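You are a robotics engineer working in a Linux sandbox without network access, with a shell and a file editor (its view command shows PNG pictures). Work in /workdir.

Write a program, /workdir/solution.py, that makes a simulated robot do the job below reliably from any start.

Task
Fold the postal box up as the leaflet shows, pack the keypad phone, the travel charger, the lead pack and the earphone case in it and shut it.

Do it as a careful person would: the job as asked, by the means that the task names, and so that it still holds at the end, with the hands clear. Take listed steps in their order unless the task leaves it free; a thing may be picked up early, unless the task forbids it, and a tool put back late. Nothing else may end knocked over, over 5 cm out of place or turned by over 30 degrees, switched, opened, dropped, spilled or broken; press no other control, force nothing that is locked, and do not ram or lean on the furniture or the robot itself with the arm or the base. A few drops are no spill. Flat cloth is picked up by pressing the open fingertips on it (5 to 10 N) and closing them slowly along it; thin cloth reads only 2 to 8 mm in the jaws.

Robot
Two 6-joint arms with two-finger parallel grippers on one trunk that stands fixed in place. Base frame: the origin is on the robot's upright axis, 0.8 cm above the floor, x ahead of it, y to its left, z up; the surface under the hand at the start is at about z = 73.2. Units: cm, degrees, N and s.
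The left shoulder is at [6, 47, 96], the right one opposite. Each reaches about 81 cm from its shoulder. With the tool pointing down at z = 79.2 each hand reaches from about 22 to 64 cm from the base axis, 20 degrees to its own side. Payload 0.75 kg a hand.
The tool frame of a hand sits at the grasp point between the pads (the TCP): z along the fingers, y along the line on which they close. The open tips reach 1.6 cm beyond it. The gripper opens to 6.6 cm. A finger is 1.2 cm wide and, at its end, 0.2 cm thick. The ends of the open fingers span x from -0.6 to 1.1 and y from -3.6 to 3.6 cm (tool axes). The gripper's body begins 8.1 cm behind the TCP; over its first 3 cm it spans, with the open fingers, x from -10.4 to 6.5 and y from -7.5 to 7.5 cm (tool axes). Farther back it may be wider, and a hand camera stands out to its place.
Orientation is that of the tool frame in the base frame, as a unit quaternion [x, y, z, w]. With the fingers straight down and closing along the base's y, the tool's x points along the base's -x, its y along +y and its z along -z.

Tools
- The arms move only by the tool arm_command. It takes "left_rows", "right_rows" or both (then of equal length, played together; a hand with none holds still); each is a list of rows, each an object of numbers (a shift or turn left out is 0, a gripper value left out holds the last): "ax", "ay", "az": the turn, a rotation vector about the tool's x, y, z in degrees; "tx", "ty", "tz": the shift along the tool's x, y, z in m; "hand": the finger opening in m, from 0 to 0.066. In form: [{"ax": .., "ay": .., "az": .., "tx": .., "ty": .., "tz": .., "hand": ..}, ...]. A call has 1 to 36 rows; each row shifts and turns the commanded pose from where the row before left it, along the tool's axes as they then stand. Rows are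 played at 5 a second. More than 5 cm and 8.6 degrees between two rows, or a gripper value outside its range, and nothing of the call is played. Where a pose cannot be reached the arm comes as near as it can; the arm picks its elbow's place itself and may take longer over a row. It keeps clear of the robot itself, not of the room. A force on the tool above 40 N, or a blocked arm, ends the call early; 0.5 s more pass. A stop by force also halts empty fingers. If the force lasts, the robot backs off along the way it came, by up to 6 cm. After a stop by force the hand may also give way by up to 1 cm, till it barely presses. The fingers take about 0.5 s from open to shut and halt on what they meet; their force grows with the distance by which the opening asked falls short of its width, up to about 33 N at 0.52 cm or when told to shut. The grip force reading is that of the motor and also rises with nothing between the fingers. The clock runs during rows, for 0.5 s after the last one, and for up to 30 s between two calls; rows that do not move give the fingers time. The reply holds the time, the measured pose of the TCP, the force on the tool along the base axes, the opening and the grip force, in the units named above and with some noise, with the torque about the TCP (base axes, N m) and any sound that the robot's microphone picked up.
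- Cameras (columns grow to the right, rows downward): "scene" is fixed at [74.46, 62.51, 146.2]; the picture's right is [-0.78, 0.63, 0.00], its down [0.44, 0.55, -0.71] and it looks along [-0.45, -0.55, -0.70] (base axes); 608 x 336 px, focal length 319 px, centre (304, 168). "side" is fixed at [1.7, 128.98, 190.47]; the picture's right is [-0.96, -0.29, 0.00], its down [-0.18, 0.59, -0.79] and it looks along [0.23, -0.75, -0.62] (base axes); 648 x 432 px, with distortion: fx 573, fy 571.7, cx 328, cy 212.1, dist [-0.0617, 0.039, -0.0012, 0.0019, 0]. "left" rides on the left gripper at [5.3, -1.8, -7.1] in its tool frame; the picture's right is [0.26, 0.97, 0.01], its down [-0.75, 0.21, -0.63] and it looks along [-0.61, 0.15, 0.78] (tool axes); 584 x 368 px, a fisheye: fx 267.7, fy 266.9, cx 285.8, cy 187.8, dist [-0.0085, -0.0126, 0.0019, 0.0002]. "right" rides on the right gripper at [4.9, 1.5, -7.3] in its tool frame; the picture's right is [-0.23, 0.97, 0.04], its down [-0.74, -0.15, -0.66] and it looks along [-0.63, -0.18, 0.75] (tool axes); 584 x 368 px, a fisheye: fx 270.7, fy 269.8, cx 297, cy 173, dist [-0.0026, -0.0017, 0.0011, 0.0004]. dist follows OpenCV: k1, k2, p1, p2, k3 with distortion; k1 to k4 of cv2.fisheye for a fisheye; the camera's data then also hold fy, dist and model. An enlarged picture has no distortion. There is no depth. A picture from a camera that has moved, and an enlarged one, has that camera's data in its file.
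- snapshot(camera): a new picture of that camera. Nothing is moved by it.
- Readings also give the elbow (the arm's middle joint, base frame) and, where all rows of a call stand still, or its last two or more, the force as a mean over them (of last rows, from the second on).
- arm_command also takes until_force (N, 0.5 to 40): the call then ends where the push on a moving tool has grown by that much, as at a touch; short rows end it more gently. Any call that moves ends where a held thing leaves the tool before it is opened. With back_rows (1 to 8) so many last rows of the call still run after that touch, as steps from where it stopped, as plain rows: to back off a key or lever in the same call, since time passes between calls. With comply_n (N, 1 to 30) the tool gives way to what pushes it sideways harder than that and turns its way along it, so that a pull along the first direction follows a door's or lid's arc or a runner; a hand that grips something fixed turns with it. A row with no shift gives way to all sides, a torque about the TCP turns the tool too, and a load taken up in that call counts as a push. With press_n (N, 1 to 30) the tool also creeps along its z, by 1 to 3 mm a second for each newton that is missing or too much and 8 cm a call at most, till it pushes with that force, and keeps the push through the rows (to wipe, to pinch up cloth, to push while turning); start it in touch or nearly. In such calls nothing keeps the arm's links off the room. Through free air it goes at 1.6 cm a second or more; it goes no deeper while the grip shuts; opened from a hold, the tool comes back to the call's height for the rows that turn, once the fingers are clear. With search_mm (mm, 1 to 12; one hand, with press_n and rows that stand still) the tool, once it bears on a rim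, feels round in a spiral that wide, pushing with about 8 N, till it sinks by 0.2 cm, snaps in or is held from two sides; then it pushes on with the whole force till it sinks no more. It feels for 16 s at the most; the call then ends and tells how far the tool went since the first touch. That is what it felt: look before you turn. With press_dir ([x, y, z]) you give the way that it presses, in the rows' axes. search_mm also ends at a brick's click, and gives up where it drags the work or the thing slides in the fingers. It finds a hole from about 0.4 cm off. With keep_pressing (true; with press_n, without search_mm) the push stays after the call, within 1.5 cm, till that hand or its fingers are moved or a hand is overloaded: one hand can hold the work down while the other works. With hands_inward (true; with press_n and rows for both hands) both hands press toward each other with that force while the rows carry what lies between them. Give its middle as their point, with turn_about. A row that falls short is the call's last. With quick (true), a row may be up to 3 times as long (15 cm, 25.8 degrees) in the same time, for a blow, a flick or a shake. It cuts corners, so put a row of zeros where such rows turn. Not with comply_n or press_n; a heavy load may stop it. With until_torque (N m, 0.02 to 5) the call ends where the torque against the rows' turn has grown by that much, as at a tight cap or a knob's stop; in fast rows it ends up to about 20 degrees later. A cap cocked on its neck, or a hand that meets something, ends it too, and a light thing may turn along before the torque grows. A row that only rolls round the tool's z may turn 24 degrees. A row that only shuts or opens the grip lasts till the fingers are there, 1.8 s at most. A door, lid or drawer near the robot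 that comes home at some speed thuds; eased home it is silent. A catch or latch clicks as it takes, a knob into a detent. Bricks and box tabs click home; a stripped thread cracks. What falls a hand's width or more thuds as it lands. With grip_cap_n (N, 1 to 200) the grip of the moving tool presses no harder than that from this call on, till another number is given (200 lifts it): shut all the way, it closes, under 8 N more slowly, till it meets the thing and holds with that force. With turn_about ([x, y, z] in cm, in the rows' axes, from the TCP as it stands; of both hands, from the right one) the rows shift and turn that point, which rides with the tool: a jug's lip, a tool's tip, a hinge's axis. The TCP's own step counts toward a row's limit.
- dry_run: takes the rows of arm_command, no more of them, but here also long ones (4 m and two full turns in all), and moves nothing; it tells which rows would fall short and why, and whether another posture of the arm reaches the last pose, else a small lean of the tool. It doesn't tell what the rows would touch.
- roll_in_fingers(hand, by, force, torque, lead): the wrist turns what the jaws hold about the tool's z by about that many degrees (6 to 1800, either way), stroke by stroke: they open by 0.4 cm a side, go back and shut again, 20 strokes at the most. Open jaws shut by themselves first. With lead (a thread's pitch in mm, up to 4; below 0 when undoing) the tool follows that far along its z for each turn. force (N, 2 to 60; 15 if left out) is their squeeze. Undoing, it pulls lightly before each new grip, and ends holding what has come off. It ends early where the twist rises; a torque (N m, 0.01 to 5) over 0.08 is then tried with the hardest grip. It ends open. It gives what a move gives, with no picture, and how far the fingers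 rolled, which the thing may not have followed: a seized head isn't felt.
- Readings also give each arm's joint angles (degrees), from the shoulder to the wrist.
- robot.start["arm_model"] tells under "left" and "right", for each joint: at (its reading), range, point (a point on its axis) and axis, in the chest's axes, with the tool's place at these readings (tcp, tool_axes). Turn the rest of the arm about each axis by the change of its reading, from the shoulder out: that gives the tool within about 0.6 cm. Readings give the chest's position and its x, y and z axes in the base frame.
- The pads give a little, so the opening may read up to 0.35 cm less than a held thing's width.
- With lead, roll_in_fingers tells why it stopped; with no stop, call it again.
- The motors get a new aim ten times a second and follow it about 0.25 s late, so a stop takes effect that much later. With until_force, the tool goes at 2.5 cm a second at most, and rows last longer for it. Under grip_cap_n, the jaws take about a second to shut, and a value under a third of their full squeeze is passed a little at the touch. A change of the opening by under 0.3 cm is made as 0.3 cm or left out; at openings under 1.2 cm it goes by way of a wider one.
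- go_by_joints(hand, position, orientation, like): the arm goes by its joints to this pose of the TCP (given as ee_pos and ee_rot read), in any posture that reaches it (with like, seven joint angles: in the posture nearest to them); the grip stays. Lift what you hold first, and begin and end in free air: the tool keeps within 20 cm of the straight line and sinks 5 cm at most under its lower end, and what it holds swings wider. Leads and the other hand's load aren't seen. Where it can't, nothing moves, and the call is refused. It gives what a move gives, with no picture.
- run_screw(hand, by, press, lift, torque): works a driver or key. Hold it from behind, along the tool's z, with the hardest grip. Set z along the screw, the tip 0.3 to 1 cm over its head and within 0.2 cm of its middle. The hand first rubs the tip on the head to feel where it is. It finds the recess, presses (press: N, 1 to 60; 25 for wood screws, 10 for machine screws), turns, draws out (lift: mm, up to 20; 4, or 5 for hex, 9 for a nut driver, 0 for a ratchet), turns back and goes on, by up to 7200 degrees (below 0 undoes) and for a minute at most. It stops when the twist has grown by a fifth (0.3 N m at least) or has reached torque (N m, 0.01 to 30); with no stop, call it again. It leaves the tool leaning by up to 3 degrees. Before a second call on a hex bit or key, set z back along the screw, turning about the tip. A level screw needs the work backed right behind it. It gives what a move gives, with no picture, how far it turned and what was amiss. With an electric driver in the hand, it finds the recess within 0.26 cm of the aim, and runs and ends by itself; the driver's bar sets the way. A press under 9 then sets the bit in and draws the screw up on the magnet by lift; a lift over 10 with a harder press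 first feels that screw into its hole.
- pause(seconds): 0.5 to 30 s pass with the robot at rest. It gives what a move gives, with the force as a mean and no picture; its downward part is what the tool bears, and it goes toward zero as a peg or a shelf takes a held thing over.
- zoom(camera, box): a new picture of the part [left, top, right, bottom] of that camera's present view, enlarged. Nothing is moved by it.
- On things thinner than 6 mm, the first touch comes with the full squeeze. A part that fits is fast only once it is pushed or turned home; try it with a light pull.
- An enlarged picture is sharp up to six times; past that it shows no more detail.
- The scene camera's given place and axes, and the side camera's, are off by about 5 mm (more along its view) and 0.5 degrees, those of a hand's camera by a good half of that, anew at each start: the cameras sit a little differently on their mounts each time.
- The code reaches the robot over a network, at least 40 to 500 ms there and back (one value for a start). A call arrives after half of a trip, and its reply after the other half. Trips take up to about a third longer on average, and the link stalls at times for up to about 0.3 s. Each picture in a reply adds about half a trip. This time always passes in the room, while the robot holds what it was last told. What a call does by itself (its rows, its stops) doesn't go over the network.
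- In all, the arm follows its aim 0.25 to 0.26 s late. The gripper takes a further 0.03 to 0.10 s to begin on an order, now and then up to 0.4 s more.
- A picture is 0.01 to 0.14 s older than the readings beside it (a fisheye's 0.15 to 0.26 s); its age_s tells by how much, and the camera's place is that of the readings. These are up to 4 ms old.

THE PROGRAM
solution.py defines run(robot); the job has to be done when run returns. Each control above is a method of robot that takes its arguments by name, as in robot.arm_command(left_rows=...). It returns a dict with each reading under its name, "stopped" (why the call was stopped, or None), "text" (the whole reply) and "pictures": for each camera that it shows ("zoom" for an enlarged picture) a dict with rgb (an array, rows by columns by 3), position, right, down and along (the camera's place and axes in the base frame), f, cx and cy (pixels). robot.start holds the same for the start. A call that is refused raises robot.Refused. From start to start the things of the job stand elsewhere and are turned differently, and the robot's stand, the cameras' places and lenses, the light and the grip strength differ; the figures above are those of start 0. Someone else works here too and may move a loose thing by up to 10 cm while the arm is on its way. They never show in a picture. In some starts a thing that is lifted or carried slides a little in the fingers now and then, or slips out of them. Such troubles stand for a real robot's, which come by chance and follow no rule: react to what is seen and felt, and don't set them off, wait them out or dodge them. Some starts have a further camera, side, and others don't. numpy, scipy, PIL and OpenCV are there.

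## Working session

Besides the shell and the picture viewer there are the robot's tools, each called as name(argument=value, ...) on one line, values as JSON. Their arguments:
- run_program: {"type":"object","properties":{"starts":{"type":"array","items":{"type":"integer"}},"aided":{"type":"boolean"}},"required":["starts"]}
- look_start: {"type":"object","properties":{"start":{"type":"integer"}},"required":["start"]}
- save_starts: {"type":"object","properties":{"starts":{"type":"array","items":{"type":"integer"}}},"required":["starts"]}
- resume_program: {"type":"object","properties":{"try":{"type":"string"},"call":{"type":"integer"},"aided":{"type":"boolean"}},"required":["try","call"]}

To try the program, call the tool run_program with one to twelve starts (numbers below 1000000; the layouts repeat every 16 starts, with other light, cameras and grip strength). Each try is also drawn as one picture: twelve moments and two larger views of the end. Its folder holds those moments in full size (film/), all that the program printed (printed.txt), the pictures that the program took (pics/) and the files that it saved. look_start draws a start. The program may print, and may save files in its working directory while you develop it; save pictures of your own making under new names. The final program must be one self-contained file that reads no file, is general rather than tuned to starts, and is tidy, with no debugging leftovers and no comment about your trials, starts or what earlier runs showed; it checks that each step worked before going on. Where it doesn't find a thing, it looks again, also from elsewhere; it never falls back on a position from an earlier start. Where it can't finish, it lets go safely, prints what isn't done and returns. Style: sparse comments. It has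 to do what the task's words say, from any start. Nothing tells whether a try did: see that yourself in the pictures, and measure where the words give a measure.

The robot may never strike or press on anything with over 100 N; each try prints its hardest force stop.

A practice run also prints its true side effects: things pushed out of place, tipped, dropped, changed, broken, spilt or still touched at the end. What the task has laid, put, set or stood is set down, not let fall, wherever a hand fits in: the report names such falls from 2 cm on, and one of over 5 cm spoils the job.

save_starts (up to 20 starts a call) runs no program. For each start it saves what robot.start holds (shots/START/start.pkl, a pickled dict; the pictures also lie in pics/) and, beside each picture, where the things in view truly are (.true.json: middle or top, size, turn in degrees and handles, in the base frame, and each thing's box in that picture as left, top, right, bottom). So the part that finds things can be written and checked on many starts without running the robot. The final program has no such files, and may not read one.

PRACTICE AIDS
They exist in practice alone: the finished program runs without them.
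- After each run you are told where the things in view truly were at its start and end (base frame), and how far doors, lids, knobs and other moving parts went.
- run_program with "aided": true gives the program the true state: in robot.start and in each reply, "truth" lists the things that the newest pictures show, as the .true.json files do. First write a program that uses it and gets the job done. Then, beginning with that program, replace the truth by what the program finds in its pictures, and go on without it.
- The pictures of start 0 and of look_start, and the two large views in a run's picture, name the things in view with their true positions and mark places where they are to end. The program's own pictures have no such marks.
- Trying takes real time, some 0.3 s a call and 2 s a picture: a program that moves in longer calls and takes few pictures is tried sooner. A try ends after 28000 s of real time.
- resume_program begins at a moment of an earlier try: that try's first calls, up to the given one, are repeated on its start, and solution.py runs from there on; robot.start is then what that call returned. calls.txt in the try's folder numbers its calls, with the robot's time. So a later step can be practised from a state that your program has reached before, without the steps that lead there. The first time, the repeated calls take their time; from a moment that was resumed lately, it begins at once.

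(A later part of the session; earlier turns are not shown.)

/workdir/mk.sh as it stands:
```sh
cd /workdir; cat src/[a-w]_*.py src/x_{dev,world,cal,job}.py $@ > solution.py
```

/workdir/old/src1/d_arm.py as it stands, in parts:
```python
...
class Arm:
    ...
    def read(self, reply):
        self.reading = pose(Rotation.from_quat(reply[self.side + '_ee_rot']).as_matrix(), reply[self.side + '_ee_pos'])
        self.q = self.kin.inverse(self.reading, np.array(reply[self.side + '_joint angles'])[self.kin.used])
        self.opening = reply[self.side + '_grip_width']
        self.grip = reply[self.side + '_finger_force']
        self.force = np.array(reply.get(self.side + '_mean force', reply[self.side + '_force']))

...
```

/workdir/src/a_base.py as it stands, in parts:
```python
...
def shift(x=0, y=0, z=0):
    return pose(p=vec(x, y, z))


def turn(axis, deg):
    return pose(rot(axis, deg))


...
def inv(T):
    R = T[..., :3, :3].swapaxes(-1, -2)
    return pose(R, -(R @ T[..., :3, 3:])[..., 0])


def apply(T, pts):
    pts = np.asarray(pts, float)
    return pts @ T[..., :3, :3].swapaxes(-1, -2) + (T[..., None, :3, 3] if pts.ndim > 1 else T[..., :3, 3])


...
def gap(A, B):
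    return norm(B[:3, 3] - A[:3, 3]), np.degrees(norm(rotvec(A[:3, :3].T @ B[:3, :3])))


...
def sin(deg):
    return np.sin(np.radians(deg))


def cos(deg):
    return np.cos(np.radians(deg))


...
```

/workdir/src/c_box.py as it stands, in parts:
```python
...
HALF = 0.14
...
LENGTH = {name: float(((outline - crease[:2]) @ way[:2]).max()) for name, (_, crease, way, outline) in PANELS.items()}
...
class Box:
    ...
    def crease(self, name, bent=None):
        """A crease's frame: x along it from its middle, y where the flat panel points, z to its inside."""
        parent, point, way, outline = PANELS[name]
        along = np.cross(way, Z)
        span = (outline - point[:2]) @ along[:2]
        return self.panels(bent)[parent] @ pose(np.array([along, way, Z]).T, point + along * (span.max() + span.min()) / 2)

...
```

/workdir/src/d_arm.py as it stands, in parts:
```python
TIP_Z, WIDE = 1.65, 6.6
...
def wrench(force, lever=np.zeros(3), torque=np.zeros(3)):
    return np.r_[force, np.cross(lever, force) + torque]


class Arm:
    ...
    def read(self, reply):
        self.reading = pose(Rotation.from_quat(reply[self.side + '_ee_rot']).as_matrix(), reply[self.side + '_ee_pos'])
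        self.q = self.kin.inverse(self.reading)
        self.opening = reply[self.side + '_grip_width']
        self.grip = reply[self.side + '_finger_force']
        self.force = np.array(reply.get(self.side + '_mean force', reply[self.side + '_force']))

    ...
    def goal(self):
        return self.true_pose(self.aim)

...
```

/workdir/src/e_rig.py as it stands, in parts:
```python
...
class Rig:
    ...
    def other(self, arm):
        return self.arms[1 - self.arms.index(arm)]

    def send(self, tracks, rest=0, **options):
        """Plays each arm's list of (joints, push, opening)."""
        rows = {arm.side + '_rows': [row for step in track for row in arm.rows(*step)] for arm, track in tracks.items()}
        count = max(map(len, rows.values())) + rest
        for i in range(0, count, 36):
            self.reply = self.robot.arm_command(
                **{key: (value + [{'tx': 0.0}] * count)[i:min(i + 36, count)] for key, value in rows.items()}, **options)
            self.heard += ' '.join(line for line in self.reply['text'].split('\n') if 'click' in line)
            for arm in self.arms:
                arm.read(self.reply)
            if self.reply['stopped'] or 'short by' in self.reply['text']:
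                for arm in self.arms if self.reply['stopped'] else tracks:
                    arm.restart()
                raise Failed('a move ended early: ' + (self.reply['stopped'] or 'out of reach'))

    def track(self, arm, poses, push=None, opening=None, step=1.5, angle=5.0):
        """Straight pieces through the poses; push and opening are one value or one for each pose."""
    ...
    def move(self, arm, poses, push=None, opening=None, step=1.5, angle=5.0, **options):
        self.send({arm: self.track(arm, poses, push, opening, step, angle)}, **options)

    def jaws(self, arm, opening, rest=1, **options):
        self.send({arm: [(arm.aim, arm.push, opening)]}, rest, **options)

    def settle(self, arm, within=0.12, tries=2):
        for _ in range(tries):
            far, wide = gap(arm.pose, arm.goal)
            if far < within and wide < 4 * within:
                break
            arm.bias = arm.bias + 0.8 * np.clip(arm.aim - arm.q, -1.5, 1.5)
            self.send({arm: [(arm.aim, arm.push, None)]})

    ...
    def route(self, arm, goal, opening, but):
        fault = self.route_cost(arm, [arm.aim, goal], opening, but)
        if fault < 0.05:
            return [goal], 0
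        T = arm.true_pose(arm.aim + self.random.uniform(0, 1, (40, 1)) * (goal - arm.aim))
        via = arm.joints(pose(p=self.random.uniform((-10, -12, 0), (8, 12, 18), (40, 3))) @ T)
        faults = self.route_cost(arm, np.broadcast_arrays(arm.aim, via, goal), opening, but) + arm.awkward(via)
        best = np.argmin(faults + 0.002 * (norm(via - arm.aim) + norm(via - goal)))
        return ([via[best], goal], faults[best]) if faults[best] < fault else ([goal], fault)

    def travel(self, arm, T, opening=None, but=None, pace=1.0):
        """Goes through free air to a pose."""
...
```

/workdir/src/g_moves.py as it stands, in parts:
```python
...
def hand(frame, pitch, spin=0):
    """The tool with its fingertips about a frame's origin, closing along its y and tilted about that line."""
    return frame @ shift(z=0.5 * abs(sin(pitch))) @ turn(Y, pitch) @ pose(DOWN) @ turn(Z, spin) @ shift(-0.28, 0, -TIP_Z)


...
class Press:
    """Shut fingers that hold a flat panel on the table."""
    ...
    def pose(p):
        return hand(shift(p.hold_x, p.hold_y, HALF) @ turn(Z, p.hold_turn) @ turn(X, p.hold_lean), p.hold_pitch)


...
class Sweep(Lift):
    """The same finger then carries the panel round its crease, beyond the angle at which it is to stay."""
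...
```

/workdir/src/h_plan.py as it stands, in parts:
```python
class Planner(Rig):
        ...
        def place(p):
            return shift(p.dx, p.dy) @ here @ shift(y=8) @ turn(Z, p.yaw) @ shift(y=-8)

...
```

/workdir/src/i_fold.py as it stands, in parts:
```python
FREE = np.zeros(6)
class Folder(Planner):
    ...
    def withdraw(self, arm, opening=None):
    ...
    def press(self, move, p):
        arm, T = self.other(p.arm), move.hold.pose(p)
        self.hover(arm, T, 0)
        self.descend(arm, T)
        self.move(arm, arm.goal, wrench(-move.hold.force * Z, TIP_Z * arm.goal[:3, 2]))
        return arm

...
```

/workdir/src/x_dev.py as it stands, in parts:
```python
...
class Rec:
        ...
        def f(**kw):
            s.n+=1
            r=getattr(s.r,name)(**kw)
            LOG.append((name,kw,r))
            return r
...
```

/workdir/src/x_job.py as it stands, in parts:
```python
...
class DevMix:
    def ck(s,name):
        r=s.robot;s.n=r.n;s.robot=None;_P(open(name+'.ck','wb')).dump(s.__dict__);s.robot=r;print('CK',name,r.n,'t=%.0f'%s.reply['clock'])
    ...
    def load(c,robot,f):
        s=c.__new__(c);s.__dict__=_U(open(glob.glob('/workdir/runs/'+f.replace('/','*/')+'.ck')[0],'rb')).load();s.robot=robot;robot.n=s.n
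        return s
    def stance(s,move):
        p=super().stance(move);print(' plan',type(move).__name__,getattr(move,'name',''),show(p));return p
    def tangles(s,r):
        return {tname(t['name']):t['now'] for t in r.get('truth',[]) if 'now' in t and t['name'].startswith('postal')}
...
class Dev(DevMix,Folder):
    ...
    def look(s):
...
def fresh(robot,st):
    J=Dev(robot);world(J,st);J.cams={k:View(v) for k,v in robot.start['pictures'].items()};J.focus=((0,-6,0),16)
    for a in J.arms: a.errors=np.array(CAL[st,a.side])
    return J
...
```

run_program(starts=[6], aided=true)

```text
start 6: the program ran to its end; ended at 53 s after 29 calls; force stops 0; side effects: post box is still touched; picture: runs/030_start6/film.png
truly, at the start (base frame, cm): postal box middle [42.6, 4.8, 75.0], turned -170.0 degrees; keypad phone middle [28.9, 32.0, 75.7], turned 128.0 degrees; postal box inside top [42.6, 4.6, 75.1], turned -170.0 degrees; travel charger middle [50.0, 32.9, 75.8], turned 174.0 degrees; lead pack middle [46.4, -41.3, 75.8], turned -123.0 degrees; earphone case middle [38.7, -36.0, 75.8], turned -59.0 degrees; postal box right front ear middle [27.2, 13.6, 75.0], turned to -0.0 degrees (shut 90.0, open 0.0); postal box right lid wing middle [33.9, -19.1, 75.0], turned to 0.0 degrees (shut 90.0, open 0.0); postal box right side middle [29.1, 2.5, 75.0], turned to 0.0 degrees (shut 90.0, open 0.0); postal box right back ear middle [31.0, -8.4, 75.0], turned to 0.0 degrees (shut 90.0, open 0.0); postal box front wall middle [40.7, 15.7, 75.0], turned to -0.0 degrees (shut 90.0, open 0.0); postal box wall top middle [40.2, 18.5, 75.0], turned to -0.0 degrees (shut 90.0, open 0.0); postal box lid middle [46.2, -16.6, 75.0], turned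 to 0.0 degrees (shut 90.0, open 0.0); postal box inner wall middle [39.7, 21.2, 75.0], turned to -0.0 degrees (shut 90.0, open 0.0); postal box back wall middle [44.4, -6.2, 75.0], turned to -0.0 degrees (shut 90.0, open 0.0); postal box lid flap middle [48.0, -26.6, 75.0], turned to 0.0 degrees (shut 90.0, open 0.0)
truly, at the end (base frame, cm): postal box middle [45.3, 6.0, 75.0], turned -161.0 degrees; keypad phone middle [28.9, 32.0, 75.7], turned 128.0 degrees; postal box inside top [45.3, 5.8, 75.1], turned -161.0 degrees; travel charger middle [50.0, 32.9, 75.8], turned 174.0 degrees; lead pack middle [46.4, -41.3, 75.8], turned -123.0 degrees; earphone case middle [38.7, -36.0, 75.8], turned -59.0 degrees; postal box right side middle [32.4, 1.5, 75.0], turned to 0.1 degrees (shut 90.0, open 0.0); postal box front wall middle [41.6, 16.5, 75.0], turned to 0.1 degrees (shut 90.0, open 0.0); postal box wall top middle [40.7, 19.1, 75.0], turned to -0.0 degrees (shut 90.0, open 0.0); postal box inner wall middle [39.8, 21.7, 75.0], turned to -0.0 degrees (shut 90.0, open 0.0); postal box right front ear middle [28.7, 12.1, 75.0], turned to 0.0 degrees (shut 90.0, open 0.0); postal box left front ear middle [54.4, 21.1, 75.0], turned to 0.0 degrees (shut 90.0, open 0.0); postal box right back ear middle [36.1, -9.0, 75.0], turned to 0.0 degrees (shut 90.0, open 0.0); postal box left side middle [58.1, 10.5, 75.0], turned to 0.0 degrees (shut 90.0, open 0.0); postal box back wall middle [48.9, -4.5, 75.0], turned to 0.0 degrees (shut 90.0, open 0.0); postal box left back ear middle [61.8, 0.0, 75.0], turned to 0.1 degrees (shut 90.0, open 0.0)
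truly, parts that move: postal box right front ear turns from 90 (shut) to 0 (open) degrees: -0 at the start, -0 to -0 on the way, 0 at the end; postal box right lid wing turns from 90 (shut) to 0 (open) degrees: 0 at the start, 0 to 0 on the way, 0 at the end; postal box right side turns from 90 (shut) to 0 (open) degrees: 0 at the start, 0 to 0.5 on the way, 0.1 at the end; postal box right back ear turns from 90 (shut) to 0 (open) degrees: 0 at the start, 0 to 0 on the way, 0 at the end; postal box front wall turns from 90 (shut) to 0 (open) degrees: -0 at the start, -0 to 0.1 on the way, 0.1 at the end; postal box wall top turns from 90 (shut) to 0 (open) degrees: -0 at the start, -0 to -0 on the way, -0 at the end; postal box lid turns from 90 (shut) to 0 (open) degrees: 0 at the start, 0 to 0 on the way, 0 at the end; postal box inner wall turns from 90 (shut) to 0 (open) degrees: -0 at the start, -0 to -0 on the way, -0 at the end
 plan Sweep side+ along=-0.7 pitch=-9.8 lean=-16.2 spin=0.0 last_lean=-9.0 hx=-3.1 hy=-4.9 hturn=-85.9 hlean=2.6 hpitch=21.6 fault=0.0 score=0.2 right
  look [  42.5    4.8 -170.3] 
    side+ 0/0 e [-0.7  0.4  0.1] w 6.6  box [0.6 0.4 0. ] 2 0 
    side+ 29/0 e [-5.4  3.2  0.7] w 6.6  box [1.3 0.8 0. ] 6 0 
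    side+ 0/0 e [-1.7  1.5  0.1] w 6.6  box [1.4 0.8 0. ] 6 0 
    side+ 29/-0 e [-5.5  3.4  1.1] w 6.6  box [0.9 0.7 0. ] 7 0 
    side+ 0/0 e [-1.4  1.2  0.1] w 6.6  box [1.1 0.8 0. ] 8 0 
    side+ 29/0 e [-5.3  3.3  1. ] w 6.6  box [0.6 0.8 0. ] 9 0 
Traceback (most recent call last):
  File "solution.py", line 1012, in main
    J.sweep('side+',163,base);J.ck('a')
    ~~~~~~~^^^^^^^^^^^^^^^^^^
  File "solution.py", line 879, in sweep
    self.lift(move, p)
    ~~~~~~~~~^^^^^^^^^
  File "solution.py", line 870, in lift
    raise Failed(f'the {move.name} does not come up')
<run_path>.Failed: the side+ does not come up
```

```bash
cd /workdir; cat > lg.py <<'E'
import pickle,numpy as np,sys,glob
L=pickle.load(open(glob.glob(f'/workdir/runs/{sys.argv[1]}*/log.pkl')[0],'rb'))
a,b=int(sys.argv[2]),int(sys.argv[3])
for i,(n,kw,r) in list(enumerate(L))[a:b]:
    if 'right_force' in r: print(i,[k[0]+str(len(v)) for k,v in kw.items() if 'rows' in k],'L',r['left_ee_pos'],r['left_force'],'R',r['right_ee_pos'],r['right_force'],[ (t['centre'],t['yaw']) for t in r.get('truth',[]) if t['name']=='postal box'])
E
python3 lg.py 030 1 17; python3 lg.py 027 13 24
```

```text
1 ['l16'] L [43.89, 13.43, 82.91] [0.5, -1.2, 3.1] R [31.34, -16.27, 106.14] [-5.1, -5.9, -4.3] [([42.6, 4.8, 75.0], -170.0)]
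2 ['l4'] L [43.96, 11.25, 77.55] [-6.8, 5.7, 4.4] R [31.34, -16.27, 106.14] [-4.7, -6.0, -3.9] [([42.6, 4.8, 75.0], -170.0)]
3 ['l1'] L [44.11, 11.13, 77.58] [-3.6, 2.5, 3.2] R [31.34, -16.27, 106.14] [-4.6, -5.8, -4.7] [([42.6, 4.8, 75.0], -170.0)]
4 ['l1'] L [44.32, 11.31, 77.59] [-1.4, 0.0, 1.4] R [31.34, -16.27, 106.14] [-5.1, -5.9, -4.3] [([42.6, 4.8, 75.0], -170.0)]
5 ['l3'] L [44.46, 11.34, 76.74] [-6.8, 5.7, 3.6] R [31.34, -16.27, 106.14] [-4.9, -6.6, -3.7] [([42.6, 4.8, 75.0], -170.0)]
6 ['l4'] L [44.35, 11.52, 76.45] [8.3, -8.6, 24.1] R [31.34, -16.27, 106.14] [-6.0, -6.0, -4.0] [([42.5, 4.8, 75.0], -170.0)]
7 ['r16'] L [44.35, 11.52, 76.45] [7.0, -7.6, 24.5] R [26.98, 0.66, 83.88] [-0.2, -1.5, 3.7] [([42.5, 4.8, 75.0], -170.0)]
9 ['r4'] L [44.35, 11.53, 76.45] [6.5, -7.0, 24.7] R [28.25, 1.83, 79.01] [-3.2, -10.1, 2.7] [([42.5, 4.9, 75.0], -170.0)]
10 ['r1'] L [44.35, 11.53, 76.45] [6.1, -8.1, 25.5] R [28.37, 2.0, 79.04] [-2.7, -9.5, 1.8] [([42.5, 4.9, 75.0], -170.0)]
11 ['r1'] L [44.35, 11.53, 76.45] [4.6, -5.1, 24.4] R [28.39, 2.0, 79.04] [-1.4, -4.5, 0.9] [([42.5, 4.9, 75.0], -170.0)]
12 ['r3'] L [44.35, 11.53, 76.45] [4.2, -4.8, 24.3] R [28.47, 2.29, 77.92] [-5.0, -10.3, 3.8] [([42.5, 4.9, 75.0], -170.0)]
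13 ['r7'] L [44.55, 11.98, 76.48] [3.7, -3.0, 26.1] R [29.95, 2.12, 77.54] [-17.7, -15.9, 4.5] [([43.1, 5.2, 75.0], -168.0)]
14 ['r16'] L [44.93, 12.65, 76.48] [5.9, -1.5, 28.3] R [36.57, 0.38, 80.14] [-7.8, -10.1, 2.4] [([44.4, 5.7, 75.0], -164.0)]
15 ['r5'] L [44.93, 12.65, 76.48] [5.8, -0.8, 28.1] R [30.78, 2.82, 79.42] [0.0, -0.9, 2.9] [([44.4, 5.7, 75.0], -164.0)]
16 ['r2'] L [44.93, 12.65, 76.48] [5.8, -0.6, 27.7] R [28.69, 2.17, 78.68] [5.4, 12.3, -5.2] [([44.3, 5.7, 75.0], -164.0)]
13 ['l18'] L [39.06, -5.39, 81.46] [-7.6, 12.7, 1.7] R [31.88, -35.5, 95.07] [7.4, 4.2, 1.1] [([42.8, 9.7, 73.6], -176.0)]
14 ['l4'] L [40.38, -7.38, 76.03] [-10.3, 14.5, 3.4] R [31.88, -35.5, 95.07] [6.9, 5.3, 1.0] [([42.8, 9.7, 73.6], -176.0)]
15 ['l1'] L [40.76, -7.58, 76.4] [-0.6, -0.5, 1.5] R [31.88, -35.5, 95.07] [7.6, 5.0, 0.8] [([42.8, 9.7, 73.6], -176.0)]
16 ['l1'] L [40.85, -7.41, 76.18] [6.4, -8.5, -1.3] R [31.88, -35.5, 95.07] [7.3, 5.0, 0.4] [([42.8, 9.7, 73.6], -176.0)]
17 ['l3'] L [41.0, -7.66, 75.64] [-9.3, 16.0, 3.7] R [31.88, -35.5, 95.07] [6.9, 4.7, 1.0] [([42.8, 9.7, 73.6], -176.0)]
18 ['l3'] L [40.86, -7.42, 75.35] [5.5, -8.2, 24.1] R [31.88, -35.5, 95.06] [7.5, 5.0, -0.5] [([42.7, 9.9, 73.6], -176.0)]
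20 ['r9'] L [40.85, -7.4, 75.35] [6.6, -10.2, 23.9] R [45.19, -21.0, 77.11] [-7.8, -6.3, 3.4] [([42.7, 10.0, 73.6], -176.0)]
21 ['r1'] L [40.85, -7.4, 75.35] [6.7, -8.2, 24.6] R [45.27, -20.88, 77.1] [-6.2, -3.2, 2.3] [([42.7, 10.0, 73.6], -176.0)]
22 ['r1'] L [40.85, -7.4, 75.35] [6.3, -8.9, 24.8] R [45.27, -20.86, 77.1] [-0.9, 0.3, 0.2] [([42.7, 10.0, 73.6], -176.0)]
23 ['r5'] L [40.85, -7.39, 75.34] [6.8, -9.7, 24.2] R [45.23, -20.79, 75.35] [-11.5, -9.0, 9.8] [([42.7, 10.0, 73.6], -176.0)]
```

View /workdir/runs/030_start6/film.png

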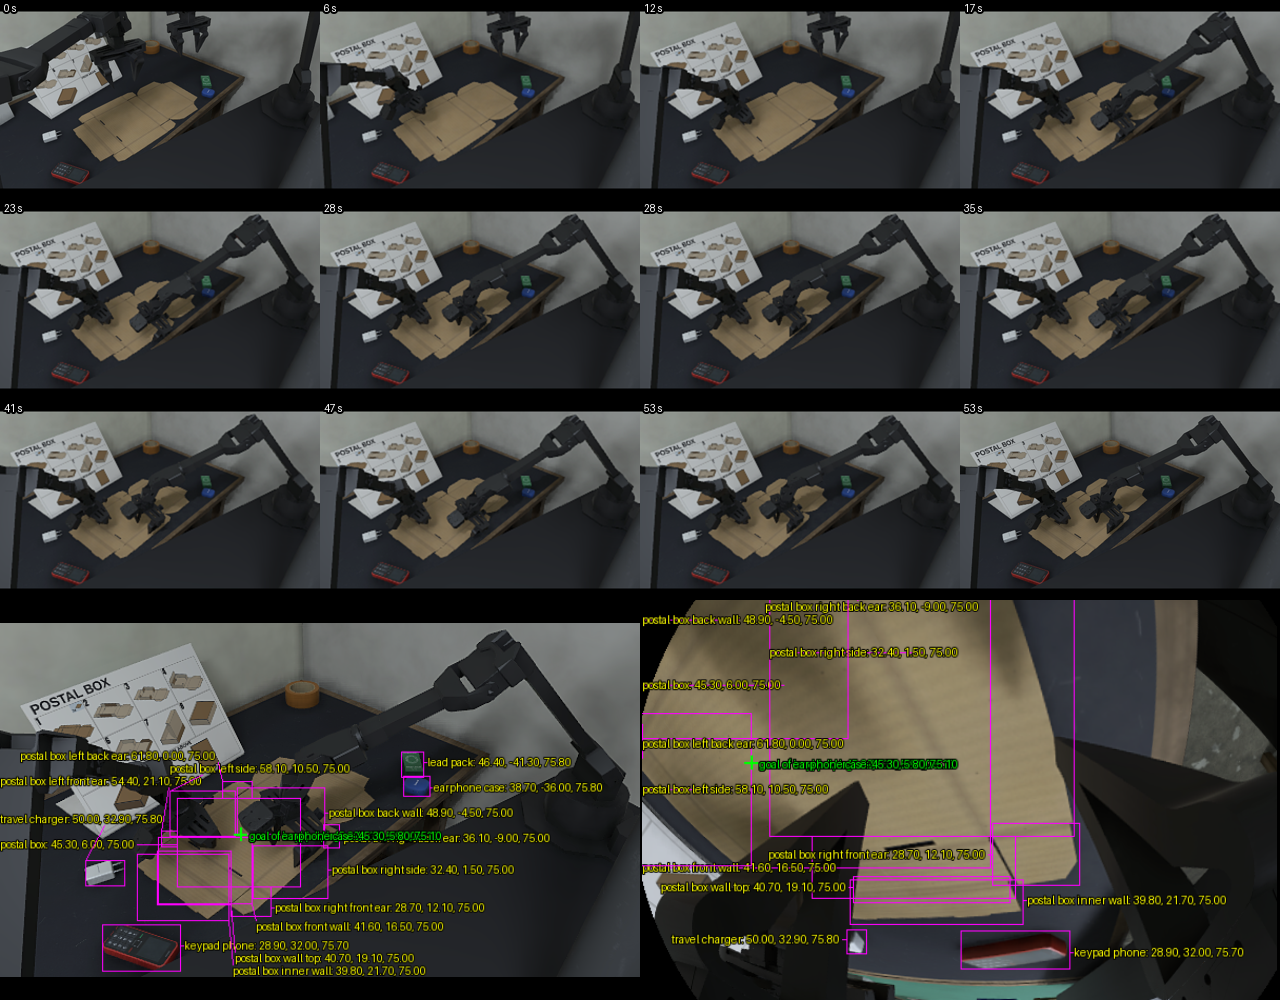

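```bash
cd /workdir; cat >> /tmp/lift.py <<'E'
def quiet(J):
    so=__import__('sys').stdout;__import__('sys').stdout=io.StringIO();J.look();__import__('sys').stdout=so
def pinch(J,a,name,P,cap,op0,tops,along=0,pitch=0,spin=180,dstep=1.5,sq=None):
    quiet(J);C=J.box.place@J.box.crease(name);L=LENGTH[name];u=L+.4-op0;p0=-np.degrees(.3/op0)
    def H(ph,op): return hand(C@shift(along,u,HALF)@turn(X,ph)@shift(y=op/2),pitch,spin)
    def go(phs,op,P_,T=0,**k):
        Ts=[H(p,op) for p in phs];J.move(a,Ts,[wrench(-P_*Z,apply(C,(along,u,HALF))-t[:3,3])+wrench(T*Z,apply(C,(along,L,0))-t[:3,3]) for t in Ts],**k)
    def tip(k): return apply(inv(C)@a.pose,(.28,k*a.opening/2*(1 if spin==0 else -1),1.65))[1:]
    J.travel(a,shift(z=1.5)@H(p0,op0),op0);a.bias=FREE;J.settle(a,tries=1)
    go([p0],op0,0,step=.5);go([p0],op0,P-3,-3)
    J.jaws(a,0,rest=3,grip_cap_n=cap);op=a.opening;u=tip(-1)[0];out=['u%.2f w%.2f g%.0f'%(u,op,a.grip)];t0=p0
    for top in tops:
        go(np.arange(top,t0+.01,-dstep)[::-1],op,P,4);t0=top
        A=J.tangles(J.reply)[name];ok=a.opening>op-.4
        out.append('| %.0f u%.2f w%.2f g%.0f d%.2f'%(A,tip(-1)[0],a.opening,a.grip,tip(1)[1]-L*sin(A)+.14))
        if not ok: break
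    print(name,P,cap,op0,' '.join(out),'ok' if ok else 'SLIP')
    if ok: go([p0+3],op,P,step=.5)
    J.move(a,a.goal,FREE);J.jaws(a,op0,rest=0,grip_cap_n=200);J.move(a,shift(z=3)@a.goal)
    return ok
E
cat > /tmp/m.py <<'E'
def main(robot):
    J=Dev.load(robot,'027/a');L,R=J.arms
    J.withdraw(L)
    for v in ((30,8,6.6),(30,12,6.6),(30,16,6.6),(30,12,5.2)):
        pinch(J,R,'flap',*v,tops=(0,2,4,6,8))
    for v in ((30,12,6.6),(30,12,5.2),(30,16,5.2),(30,8,5.2)):
        if pinch(J,R,'flap',*v,tops=(9,14,19,24)): break
    J.look()
E
bash mk.sh /tmp/lift.py /tmp/m.py
```

```text
(no output)
```

resume_program(try="027_start12", call=18, aided=true)

```text
start 12: the program ran to its end; ended at 188 s after 87 calls; force stops 0; side effects: none; picture: runs/031_start12/film.png
truly, at the start (base frame, cm): postal box middle [42.2, -2.1, 73.6], turned -176.0 degrees; keypad phone middle [43.6, 25.2, 74.2], turned 86.0 degrees; postal box inside top [42.2, -2.2, 73.7], turned -176.0 degrees; travel charger middle [47.7, -45.6, 74.5], turned 55.0 degrees; lead pack middle [63.3, 21.8, 74.5], turned -115.0 degrees; earphone case middle [59.1, -34.2, 74.4], turned -70.0 degrees; postal box lid middle [43.5, -23.7, 73.6], turned to 0.0 degrees (shut 90.0, open 0.0); postal box right lid wing middle [31.0, -24.8, 73.6], turned to 0.0 degrees (shut 90.0, open 0.0); postal box back wall middle [42.9, -13.2, 73.6], turned to -0.0 degrees (shut 90.0, open 0.0); postal box lid flap middle [44.2, -33.9, 73.6], turned to 0.0 degrees (shut 90.0, open 0.0); postal box right back ear middle [29.3, -13.9, 73.6], turned to 0.0 degrees (shut 90.0, open 0.0); postal box left lid wing middle [56.1, -23.3, 73.6], turned to 0.0 degrees (shut 90.0, open 0.0); postal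 box left back ear middle [56.5, -12.3, 73.6], turned to 0.0 degrees (shut 90.0, open 0.0); postal box right side middle [28.6, -2.9, 73.6], turned to 0.0 degrees (shut 90.0, open 0.0); postal box right front ear middle [27.9, 8.3, 73.6], turned to -0.0 degrees (shut 90.0, open 0.0); postal box wall top middle [41.3, 11.8, 73.6], turned to -0.0 degrees (shut 90.0, open 0.0)
truly, at the end (base frame, cm): postal box middle [42.4, 7.2, 73.6], turned -176.0 degrees; keypad phone middle [43.1, 31.8, 74.2], turned 97.0 degrees; postal box inside top [42.4, 7.1, 73.7], turned -176.0 degrees; travel charger middle [47.7, -45.6, 74.5], turned 55.0 degrees; lead pack middle [63.3, 21.8, 74.5], turned -115.0 degrees; earphone case middle [59.1, -34.2, 74.4], turned -70.0 degrees; postal box lid flap middle [44.6, -24.6, 73.6], turned to 0.2 degrees (shut 90.0, open 0.0); postal box lid middle [43.9, -14.4, 73.6], turned to 0.0 degrees (shut 90.0, open 0.0); postal box left lid wing middle [56.5, -13.9, 73.6], turned to 0.1 degrees (shut 90.0, open 0.0); postal box right lid wing middle [31.3, -15.6, 73.6], turned to 0.1 degrees (shut 90.0, open 0.0); postal box back wall middle [43.1, -3.9, 73.6], turned to -0.0 degrees (shut 90.0, open 0.0); postal box left back ear middle [56.7, -2.9, 73.6], turned to 0.0 degrees (shut 90.0, open 0.0); postal box right back ear middle [29.6, -4.8, 73.6], turned to 0.0 degrees (shut 90.0, open 0.0); postal box inner wall middle [41.2, 23.9, 73.6], turned to 0.0 degrees (shut 90.0, open 0.0); postal box wall top middle [41.4, 21.1, 73.6], turned to 0.0 degrees (shut 90.0, open 0.0); postal box right front ear middle [28.0, 17.5, 73.6], turned to 0.0 degrees (shut 90.0, open 0.0)
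truly, parts that move: postal box lid turns from 90 (shut) to 0 (open) degrees: 0 at the start, 0 to 0.1 on the way, 0 at the end; postal box right lid wing turns from 90 (shut) to 0 (open) degrees: 0 at the start, 0 to 0.1 on the way, 0.1 at the end; postal box back wall turns from 90 (shut) to 0 (open) degrees: -0 at the start, -0.1 to -0 on the way, -0 at the end; postal box lid flap turns from 90 (shut) to 0 (open) degrees: 0 at the start, 0 to 13.2 on the way, 0.2 at the end; postal box right back ear turns from 90 (shut) to 0 (open) degrees: 0 at the start, 0 to 0 on the way, 0 at the end; postal box left lid wing turns from 90 (shut) to 0 (open) degrees: 0 at the start, 0 to 0.1 on the way, 0.1 at the end; postal box left back ear turns from 90 (shut) to 0 (open) degrees: 0 at the start, 0 to 0 on the way, 0 at the end; postal box right side turns from 90 (shut) to 0 (open) degrees: 0 at the start, 0 to 0 on the way, 0 at the end
flap 30 8 6.6 u-2.00 w6.32 g7 | 0 u-1.74 w5.22 g4 d0.38 SLIP
flap 30 12 6.6 u-2.01 w6.32 g10 | 0 u-1.76 w4.70 g4 d0.38 SLIP
flap 30 16 6.6 u-1.82 w6.18 g16 | 4 u-1.84 w6.15 g14 d0.02 | 1 u-1.37 w4.52 g2 d0.43 SLIP
flap 30 12 5.2 u-0.55 w4.81 g10 | 5 u-0.57 w4.78 g10 d0.03 | 1 u-0.54 w3.31 g2 d0.36 SLIP
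flap 30 12 6.6 u-1.82 w6.09 g9 | 0 u-1.44 w4.06 g1 d0.81 SLIP
flap 30 12 5.2 u-0.44 w4.73 g10 | 1 u-0.25 w2.52 g1 d0.54 SLIP
flap 30 16 5.2 u-0.36 w4.67 g16 | 13 u-0.37 w4.61 g14 d-0.02 | 0 u-0.01 w1.54 g0 d0.54 SLIP
flap 30 8 5.2 u-0.54 w4.87 g6 | 0 u-0.24 w2.58 g2 d0.64 SLIP
  look [  42.4    7.2 -176. ]
```

```bash
cd /workdir; cat > /tmp/lift.py <<'E'
def quiet(J):
    so=__import__('sys').stdout;__import__('sys').stdout=io.StringIO();J.look();__import__('sys').stdout=so
def lift(J,a,name,lean,N,pitch=0,follow=0,T=4,press=6,tops=(12,),along=0,spin=0,dstep=1.5,lean0=None,counter=.7):
    quiet(J);h=J.other(a);hp=h.push.copy()
    C=J.box.place@J.box.crease(name);L=LENGTH[name];lean0=lean if lean0 is None else lean0
    def H(y,z,ln): return hand(C@shift(along,y,z+.17*max(-sin(ln),0))@turn(X,ln)@shift(y=-WIDE/2),pitch,spin)
    def go(*S,**k):
        Ts=[H(*s[:3]) for s in S];tr=J.track(a,Ts,[wrench(C[:3,:3]@(0,s[3],s[4]),apply(C,(along,s[0],s[1]))-T_[:3,3]) for s,T_ in zip(S,Ts)],**k)
        J.send({a:tr,h:[(h.aim,hp+wrench(-counter*t[1][:3]*(1,1,0),TIP_Z*h.goal[:3,2]),None) for t in tr]})
    def tip(): return apply(inv(C)@a.pose@inv(a.goal)@C,last)
    J.travel(a,H(L+.8,1.5,lean0),WIDE);a.bias=FREE
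    go((L+.5,-.14,lean0,0,-press),(L,-.14,lean0,-N,-press),(L,-.14,lean,-N,-1),step=.3,angle=3);last=(along,L,-.14);out=['%.2f,%.2f,%.2f'%tuple(tip()-last)];t0=0
    for top in tops:
        S=[]
        for th in np.arange(t0+dstep,top+.1,dstep):
            t=T*min(th/5,1);S.append((L*cos(th)+.14*sin(th),L*sin(th)-.14*cos(th),lean+follow*th,-N*cos(th)-t*sin(th),-N*sin(th)+t*cos(th)))
        go(*S);t0=top;last=(along,*S[-1][:2])
        A=J.tangles(J.reply)[name];ok=tip()[2]<.3+L*sin(A)
        out.append('%.0f(x%.2f,y%.2f,d%.2f)'%(A,tip()[0]-along,tip()[1]-L*cos(A),tip()[2]-L*sin(A)+.14) if ok else 'SLIP')
        if not ok: break
    go((*S[-1][:3],0,0),(L+1,3,lean,0,0))
    B=J.box.place;quiet(J)
    print(name,'lean',lean0,lean,'N',N,'pitch',pitch,' '.join(out),'slid %.1f %.1f'%gap(B,J.box.place))
    return ok
E
cat > /tmp/m.py <<'E'
def main(robot):
    J=fresh(robot,6);J.focus=((0,-3,0),17);L,R=J.arms
    mv=Sweep(J.box,'side+',Press((-7,0,7),(-2.5,-2,-1.5),32),30);p=J.stance(mv);J.press(mv,p);J.ck('a')
    for l0,ln,pt in ((-15,-15,0),(-4,-20,0),(-15,-15,-10),(-4,-20,-10),(-15,-15,-25),(-4,-20,-25)):
        for N in (3,5,7.5):
            if lift(J,p.arm,'side+',ln,N,pt,lean0=l0,along=1.5): break
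E
bash mk.sh /tmp/lift.py /tmp/m.py
```

```text
(no output)
```

run_program(starts=[6], aided=true)

```text
start 6: the program ran to its end; ended at 18 s after 8 calls; force stops 0; side effects: post box is still touched; picture: runs/032_start6/film.png
truly, at the start (base frame, cm): postal box middle [42.6, 4.8, 75.0], turned -170.0 degrees; keypad phone middle [28.9, 32.0, 75.7], turned 128.0 degrees; postal box inside top [42.6, 4.6, 75.1], turned -170.0 degrees; travel charger middle [50.0, 32.9, 75.8], turned 174.0 degrees; lead pack middle [46.4, -41.3, 75.8], turned -123.0 degrees; earphone case middle [38.7, -36.0, 75.8], turned -59.0 degrees; postal box right front ear middle [27.2, 13.6, 75.0], turned to -0.0 degrees (shut 90.0, open 0.0); postal box right lid wing middle [33.9, -19.1, 75.0], turned to 0.0 degrees (shut 90.0, open 0.0); postal box right side middle [29.1, 2.5, 75.0], turned to 0.0 degrees (shut 90.0, open 0.0); postal box right back ear middle [31.0, -8.4, 75.0], turned to 0.0 degrees (shut 90.0, open 0.0); postal box front wall middle [40.7, 15.7, 75.0], turned to -0.0 degrees (shut 90.0, open 0.0); postal box wall top middle [40.2, 18.5, 75.0], turned to -0.0 degrees (shut 90.0, open 0.0); postal box lid middle [46.2, -16.6, 75.0], turned to 0.0 degrees (shut 90.0, open 0.0); postal box inner wall middle [39.7, 21.2, 75.0], turned to -0.0 degrees (shut 90.0, open 0.0); postal box back wall middle [44.4, -6.2, 75.0], turned to -0.0 degrees (shut 90.0, open 0.0); postal box lid flap middle [48.0, -26.6, 75.0], turned to 0.0 degrees (shut 90.0, open 0.0)
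truly, at the end (base frame, cm): postal box middle [42.6, 4.8, 75.0], turned -170.0 degrees; keypad phone middle [28.9, 32.0, 75.7], turned 128.0 degrees; postal box inside top [42.6, 4.6, 75.1], turned -170.0 degrees; travel charger middle [50.0, 32.9, 75.8], turned 174.0 degrees; lead pack middle [46.4, -41.3, 75.8], turned -123.0 degrees; earphone case middle [38.7, -36.0, 75.8], turned -59.0 degrees; postal box front wall middle [40.7, 15.7, 75.0], turned to 0.0 degrees (shut 90.0, open 0.0); postal box wall top middle [40.2, 18.5, 75.0], turned to -0.0 degrees (shut 90.0, open 0.0); postal box left side middle [56.0, 7.1, 75.0], turned to 0.0 degrees (shut 90.0, open 0.0); postal box back wall middle [44.4, -6.2, 75.0], turned to 0.0 degrees (shut 90.0, open 0.0); postal box inner wall middle [39.7, 21.2, 75.0], turned to -0.0 degrees (shut 90.0, open 0.0); postal box left front ear middle [54.1, 18.2, 75.0], turned to 0.0 degrees (shut 90.0, open 0.0); postal box right side middle [29.1, 2.5, 75.0], turned to 0.0 degrees (shut 90.0, open 0.0); postal box right front ear middle [27.2, 13.6, 75.0], turned to -0.0 degrees (shut 90.0, open 0.0); postal box left back ear middle [57.8, -3.8, 75.0], turned to 0.0 degrees (shut 90.0, open 0.0); postal box right back ear middle [31.0, -8.4, 75.0], turned to 0.0 degrees (shut 90.0, open 0.0)
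truly, parts that move: postal box right front ear turns from 90 (shut) to 0 (open) degrees: -0 at the start, -0 to -0 on the way, -0 at the end; postal box right lid wing turns from 90 (shut) to 0 (open) degrees: 0 at the start, 0 to 0 on the way, 0 at the end; postal box right side turns from 90 (shut) to 0 (open) degrees: 0 at the start, 0 to 0 on the way, 0 at the end; postal box right back ear turns from 90 (shut) to 0 (open) degrees: 0 at the start, 0 to 0 on the way, 0 at the end; postal box front wall turns from 90 (shut) to 0 (open) degrees: -0 at the start, -0 to -0 on the way, 0 at the end; postal box wall top turns from 90 (shut) to 0 (open) degrees: -0 at the start, -0 to -0 on the way, -0 at the end; postal box lid turns from 90 (shut) to 0 (open) degrees: 0 at the start, 0 to 0 on the way, 0 at the end; postal box inner wall turns from 90 (shut) to 0 (open) degrees: -0 at the start, -0 to -0 on the way, -0 at the end
 plan Sweep side+ along=0.1 pitch=-9.3 lean=-15.9 spin=180.0 last_lean=-10.1 hx=-1.6 hy=-2.0 hturn=-34.7 hlean=-0.0 hpitch=-2.3 fault=0.0 score=0.0 right
CK a 6 t=14
Traceback (most recent call last):
  File "solution.py", line 1020, in lift
    J.travel(a,H(L+.8,1.5,lean0),WIDE);a.bias=FREE
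    ~~~~~~~~^^^^^^^^^^^^^^^^^^^^^^^^^^
  File "solution.py", line 601, in travel
    self.send({arm: track})
    ~~~~~~~~~^^^^^^^^^^^^^^
  File "solution.py", line 492, in send
    raise Failed('a move ended early: ' + (self.reply['stopped'] or 'out of reach'))
<run_path>.Failed: a move ended early: out of reach
```

```bash
cd /workdir; python3 - <<'E'
import pickle
print([l for l in pickle.load(open('runs/032_start6/log.pkl','rb'))[-1][2]['text'].split('\n') if 'short' in l or 'joint ang' in l])
s=open('/workdir/src/e_rig.py').read()
s=s.replace("""            if self.reply['stopped'] or 'short by' in self.reply['text']:""","""            trouble = self.reply['stopped'] or ''.join(line for line in lines if 'short by' in line)
            if trouble:""").replace("""(self.reply['stopped'] or 'out of reach')""","trouble").replace("""            self.heard += ' '.join(line for line in self.reply['text'].split('\\n') if 'click' in line)""","""            lines = self.reply['text'].split('\\n')
            self.heard += ''.join(line for line in lines if 'click' in line)""")
open('/workdir/src/e_rig.py','w').write(s)
E
sed -i 's/along=1.5): break/along=1.5,spin=180): break/' /tmp/m.py; bash mk.sh /tmp/lift.py /tmp/m.py
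```

```text
['left_joint angles: [46.9, 53.7, 0.0, 61.0, -1.2, 66.3, -160.1]', 'right_joint angles: [62.4, 54.1, 0.0, 14.6, -10.8, 107.9, 9.2]', 'right hand out of reach, approached as far as the arm can: row 16 (row 16: the arm is stretched; short by 1.0 cm and 2.0 degrees)']
```

run_program(starts=[6], aided=true)

```text
start 6: the program ran to its end; ended at 18 s after 8 calls; force stops 0; side effects: post box is still touched; picture: runs/033_start6/film.png
truly, at the start (base frame, cm): postal box middle [42.6, 4.8, 75.0], turned -170.0 degrees; keypad phone middle [28.9, 32.0, 75.7], turned 128.0 degrees; postal box inside top [42.6, 4.6, 75.1], turned -170.0 degrees; travel charger middle [50.0, 32.9, 75.8], turned 174.0 degrees; lead pack middle [46.4, -41.3, 75.8], turned -123.0 degrees; earphone case middle [38.7, -36.0, 75.8], turned -59.0 degrees; postal box right front ear middle [27.2, 13.6, 75.0], turned to -0.0 degrees (shut 90.0, open 0.0); postal box right lid wing middle [33.9, -19.1, 75.0], turned to 0.0 degrees (shut 90.0, open 0.0); postal box right side middle [29.1, 2.5, 75.0], turned to 0.0 degrees (shut 90.0, open 0.0); postal box right back ear middle [31.0, -8.4, 75.0], turned to 0.0 degrees (shut 90.0, open 0.0); postal box front wall middle [40.7, 15.7, 75.0], turned to -0.0 degrees (shut 90.0, open 0.0); postal box wall top middle [40.2, 18.5, 75.0], turned to -0.0 degrees (shut 90.0, open 0.0); postal box lid middle [46.2, -16.6, 75.0], turned to 0.0 degrees (shut 90.0, open 0.0); postal box inner wall middle [39.7, 21.2, 75.0], turned to -0.0 degrees (shut 90.0, open 0.0); postal box back wall middle [44.4, -6.2, 75.0], turned to -0.0 degrees (shut 90.0, open 0.0); postal box lid flap middle [48.0, -26.6, 75.0],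 turned to 0.0 degrees (shut 90.0, open 0.0)
truly, at the end (base frame, cm): postal box middle [42.6, 4.8, 75.0], turned -170.0 degrees; keypad phone middle [28.9, 32.0, 75.7], turned 128.0 degrees; postal box inside top [42.6, 4.6, 75.1], turned -170.0 degrees; travel charger middle [50.0, 32.9, 75.8], turned 174.0 degrees; lead pack middle [46.4, -41.3, 75.8], turned -123.0 degrees; earphone case middle [38.7, -36.0, 75.8], turned -59.0 degrees; postal box front wall middle [40.7, 15.7, 75.0], turned to 0.0 degrees (shut 90.0, open 0.0); postal box wall top middle [40.2, 18.5, 75.0], turned to -0.0 degrees (shut 90.0, open 0.0); postal box left side middle [56.0, 7.1, 75.0], turned to 0.0 degrees (shut 90.0, open 0.0); postal box back wall middle [44.4, -6.2, 75.0], turned to 0.0 degrees (shut 90.0, open 0.0); postal box inner wall middle [39.7, 21.2, 75.0], turned to -0.0 degrees (shut 90.0, open 0.0); postal box left front ear middle [54.1, 18.2, 75.0], turned to 0.0 degrees (shut 90.0, open 0.0); postal box right side middle [29.1, 2.5, 75.0], turned to 0.0 degrees (shut 90.0, open 0.0); postal box right front ear middle [27.2, 13.6, 75.0], turned to -0.0 degrees (shut 90.0, open 0.0); postal box left back ear middle [57.8, -3.8, 75.0], turned to 0.0 degrees (shut 90.0, open 0.0); postal box right back ear middle [31.0, -8.4, 75.0], turned to 0.0 degrees (shut 90.0, open 0.0)
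truly, parts that move: postal box right front ear turns from 90 (shut) to 0 (open) degrees: -0 at the start, -0 to -0 on the way, -0 at the end; postal box right lid wing turns from 90 (shut) to 0 (open) degrees: 0 at the start, 0 to 0 on the way, 0 at the end; postal box right side turns from 90 (shut) to 0 (open) degrees: 0 at the start, 0 to 0 on the way, 0 at the end; postal box right back ear turns from 90 (shut) to 0 (open) degrees: 0 at the start, 0 to 0 on the way, 0 at the end; postal box front wall turns from 90 (shut) to 0 (open) degrees: -0 at the start, -0 to -0 on the way, 0 at the end; postal box wall top turns from 90 (shut) to 0 (open) degrees: -0 at the start, -0 to -0 on the way, -0 at the end; postal box lid turns from 90 (shut) to 0 (open) degrees: 0 at the start, 0 to 0 on the way, 0 at the end; postal box inner wall turns from 90 (shut) to 0 (open) degrees: -0 at the start, -0 to -0 on the way, -0 at the end
 plan Sweep side+ along=0.1 pitch=-9.3 lean=-15.9 spin=180.0 last_lean=-10.1 hx=-1.6 hy=-2.0 hturn=-34.7 hlean=-0.0 hpitch=-2.3 fault=0.0 score=0.0 right
CK a 6 t=14
Traceback (most recent call last):
  File "solution.py", line 1022, in lift
    J.travel(a,H(L+.8,1.5,lean0),WIDE);a.bias=FREE
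    ~~~~~~~~^^^^^^^^^^^^^^^^^^^^^^^^^^
  File "solution.py", line 603, in travel
    self.send({arm: track})
    ~~~~~~~~~^^^^^^^^^^^^^^
  File "solution.py", line 494, in send
    raise Failed('a move ended early: ' + trouble)
<run_path>.Failed: a move ended early: right hand out of reach, approached as far as the arm can: row 14 (row 14: the arm is stretched; short by 0.8 cm and 1.0 degrees)
```

```bash
cd /workdir; sed -i 's/opening, but) + arm.awkward(via)/opening, but) + 100 * arm.awkward(via)/' src/e_rig.py
python3 - <<'E'
s=open('/tmp/lift.py').read()
s=s.replace("J.travel(a,H(L+.8,1.5,lean0),WIDE);","\n    if gap(a.goal,H(L+.8,1.5,lean0))[0]>8: J.travel(a,H(L+.8,0,lean0)@shift(z=-7),WIDE)\n    J.move(a,H(L+.8,1.5,lean0));")
open('/tmp/lift.py','w').write(s)
E
bash mk.sh /tmp/lift.py /tmp/m.py
```

```text
(no output)
```

run_program(starts=[6], aided=true)

```text
start 6: the program ran to its end; ended at 71 s after 43 calls; force stops 0; side effects: post box is still touched; picture: runs/034_start6/film.png
truly, at the start (base frame, cm): postal box middle [42.6, 4.8, 75.0], turned -170.0 degrees; keypad phone middle [28.9, 32.0, 75.7], turned 128.0 degrees; postal box inside top [42.6, 4.6, 75.1], turned -170.0 degrees; travel charger middle [50.0, 32.9, 75.8], turned 174.0 degrees; lead pack middle [46.4, -41.3, 75.8], turned -123.0 degrees; earphone case middle [38.7, -36.0, 75.8], turned -59.0 degrees; postal box right front ear middle [27.2, 13.6, 75.0], turned to -0.0 degrees (shut 90.0, open 0.0); postal box right lid wing middle [33.9, -19.1, 75.0], turned to 0.0 degrees (shut 90.0, open 0.0); postal box right side middle [29.1, 2.5, 75.0], turned to 0.0 degrees (shut 90.0, open 0.0); postal box right back ear middle [31.0, -8.4, 75.0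], turned to 0.0 degrees (shut 90.0, open 0.0); postal box front wall middle [40.7, 15.7, 75.0], turned to -0.0 degrees (shut 90.0, open 0.0); postal box wall top middle [40.2, 18.5, 75.0], turned to -0.0 degrees (shut 90.0, open 0.0); postal box lid middle [46.2, -16.6, 75.0], turned to 0.0 degrees (shut 90.0, open 0.0); postal box inner wall middle [39.7, 21.2, 75.0], turned to -0.0 degrees (shut 90.0, open 0.0); postal box back wall middle [44.4, -6.2, 75.0], turned to -0.0 degrees (shut 90.0, open 0.0); postal box lid flap middle [48.0, -26.6, 75.0], turned to 0.0 degrees (shut 90.0, open 0.0)
truly, at the end (base frame, cm): postal box middle [42.6, 4.8, 75.0], turned -170.0 degrees; keypad phone middle [28.9, 32.0, 75.7], turned 128.0 degrees; postal box inside top [42.6, 4.6, 75.1], turned -170.0 degrees; travel charger middle [50.0, 32.9, 75.8], turned 174.0 degrees; lead pack middle [46.4, -41.3, 75.8], turned -123.0 degrees; earphone case middle [38.7, -36.0, 75.8], turned -59.0 degrees; postal box right side middle [29.2, 2.5, 75.0], turned to 0.8 degrees (shut 90.0, open 0.0); postal box front wall middle [40.7, 15.7, 75.0], turned to 0.0 degrees (shut 90.0, open 0.0); postal box wall top middle [40.2, 18.5, 75.0], turned to -0.0 degrees (shut 90.0, open 0.0); postal box right front ear middle [27.3, 13.5, 75.0], turned to 0.0 degrees (shut 90.0, open 0.0); postal box left side middle [56.0, 7.1, 75.0], turned to 0.0 degrees (shut 90.0, open 0.0); postal box right back ear middle [31.1, -8.4, 75.0], turned to 0.0 degrees (shut 90.0, open 0.0); postal box back wall middle [44.5, -6.2, 75.0], turned to 0.0 degrees (shut 90.0, open 0.0); postal box inner wall middle [39.8, 21.2, 75.0], turned to -0.0 degrees (shut 90.0, open 0.0); postal box left front ear middle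 [54.1, 18.2, 75.0], turned to 0.0 degrees (shut 90.0, open 0.0); postal box left back ear middle [57.9, -3.8, 75.0], turned to 0.0 degrees (shut 90.0, open 0.0)
truly, parts that move: postal box right front ear turns from 90 (shut) to 0 (open) degrees: -0 at the start, -0 to -0 on the way, 0 at the end; postal box right lid wing turns from 90 (shut) to 0 (open) degrees: 0 at the start, 0 to 0 on the way, 0 at the end; postal box right side turns from 90 (shut) to 0 (open) degrees: 0 at the start, 0 to 4.5 on the way, 0.8 at the end; postal box right back ear turns from 90 (shut) to 0 (open) degrees: 0 at the start, 0 to 0 on the way, 0 at the end; postal box front wall turns from 90 (shut) to 0 (open) degrees: -0 at the start, -0 to -0 on the way, 0 at the end; postal box wall top turns from 90 (shut) to 0 (open) degrees: -0 at the start, -0 to -0 on the way, -0 at the end; postal box lid turns from 90 (shut) to 0 (open) degrees: 0 at the start, 0 to 0 on the way, 0 at the end; postal box inner wall turns from 90 (shut) to 0 (open) degrees: -0 at the start, -0 to -0 on the way, -0 at the end
 plan Sweep side+ along=0.1 pitch=-9.3 lean=-15.9 spin=180.0 last_lean=-10.1 hx=-1.6 hy=-2.0 hturn=-34.7 hlean=-0.0 hpitch=-2.3 fault=0.0 score=0.0 right
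CK a 6 t=14
side+ lean -15 -15 N 3 pitch 0 -0.33,-0.10,0.01 2(x-0.33,y-0.09,d-0.03) slid 0.0 0.0
side+ lean -4 -20 N 3 pitch 0 -0.18,-0.11,-0.03 4(x-0.16,y-0.09,d-0.16) slid 0.0 0.0
side+ lean -15 -15 N 3 pitch -10 -0.46,-0.12,-0.02 3(x-0.44,y-0.08,d-0.11) slid 0.0 0.1
side+ lean -4 -20 N 3 pitch -10 -0.32,-0.09,-0.05 4(x-0.32,y-0.08,d-0.19) slid 0.0 0.0
side+ lean -15 -15 N 3 pitch -25 -0.42,-0.13,-0.05 3(x-0.38,y-0.12,d-0.09) slid 0.0 0.1
side+ lean -4 -20 N 3 pitch -25 -0.40,-0.12,-0.04 4(x-0.40,y-0.10,d-0.15) slid 0.0 0.0
```

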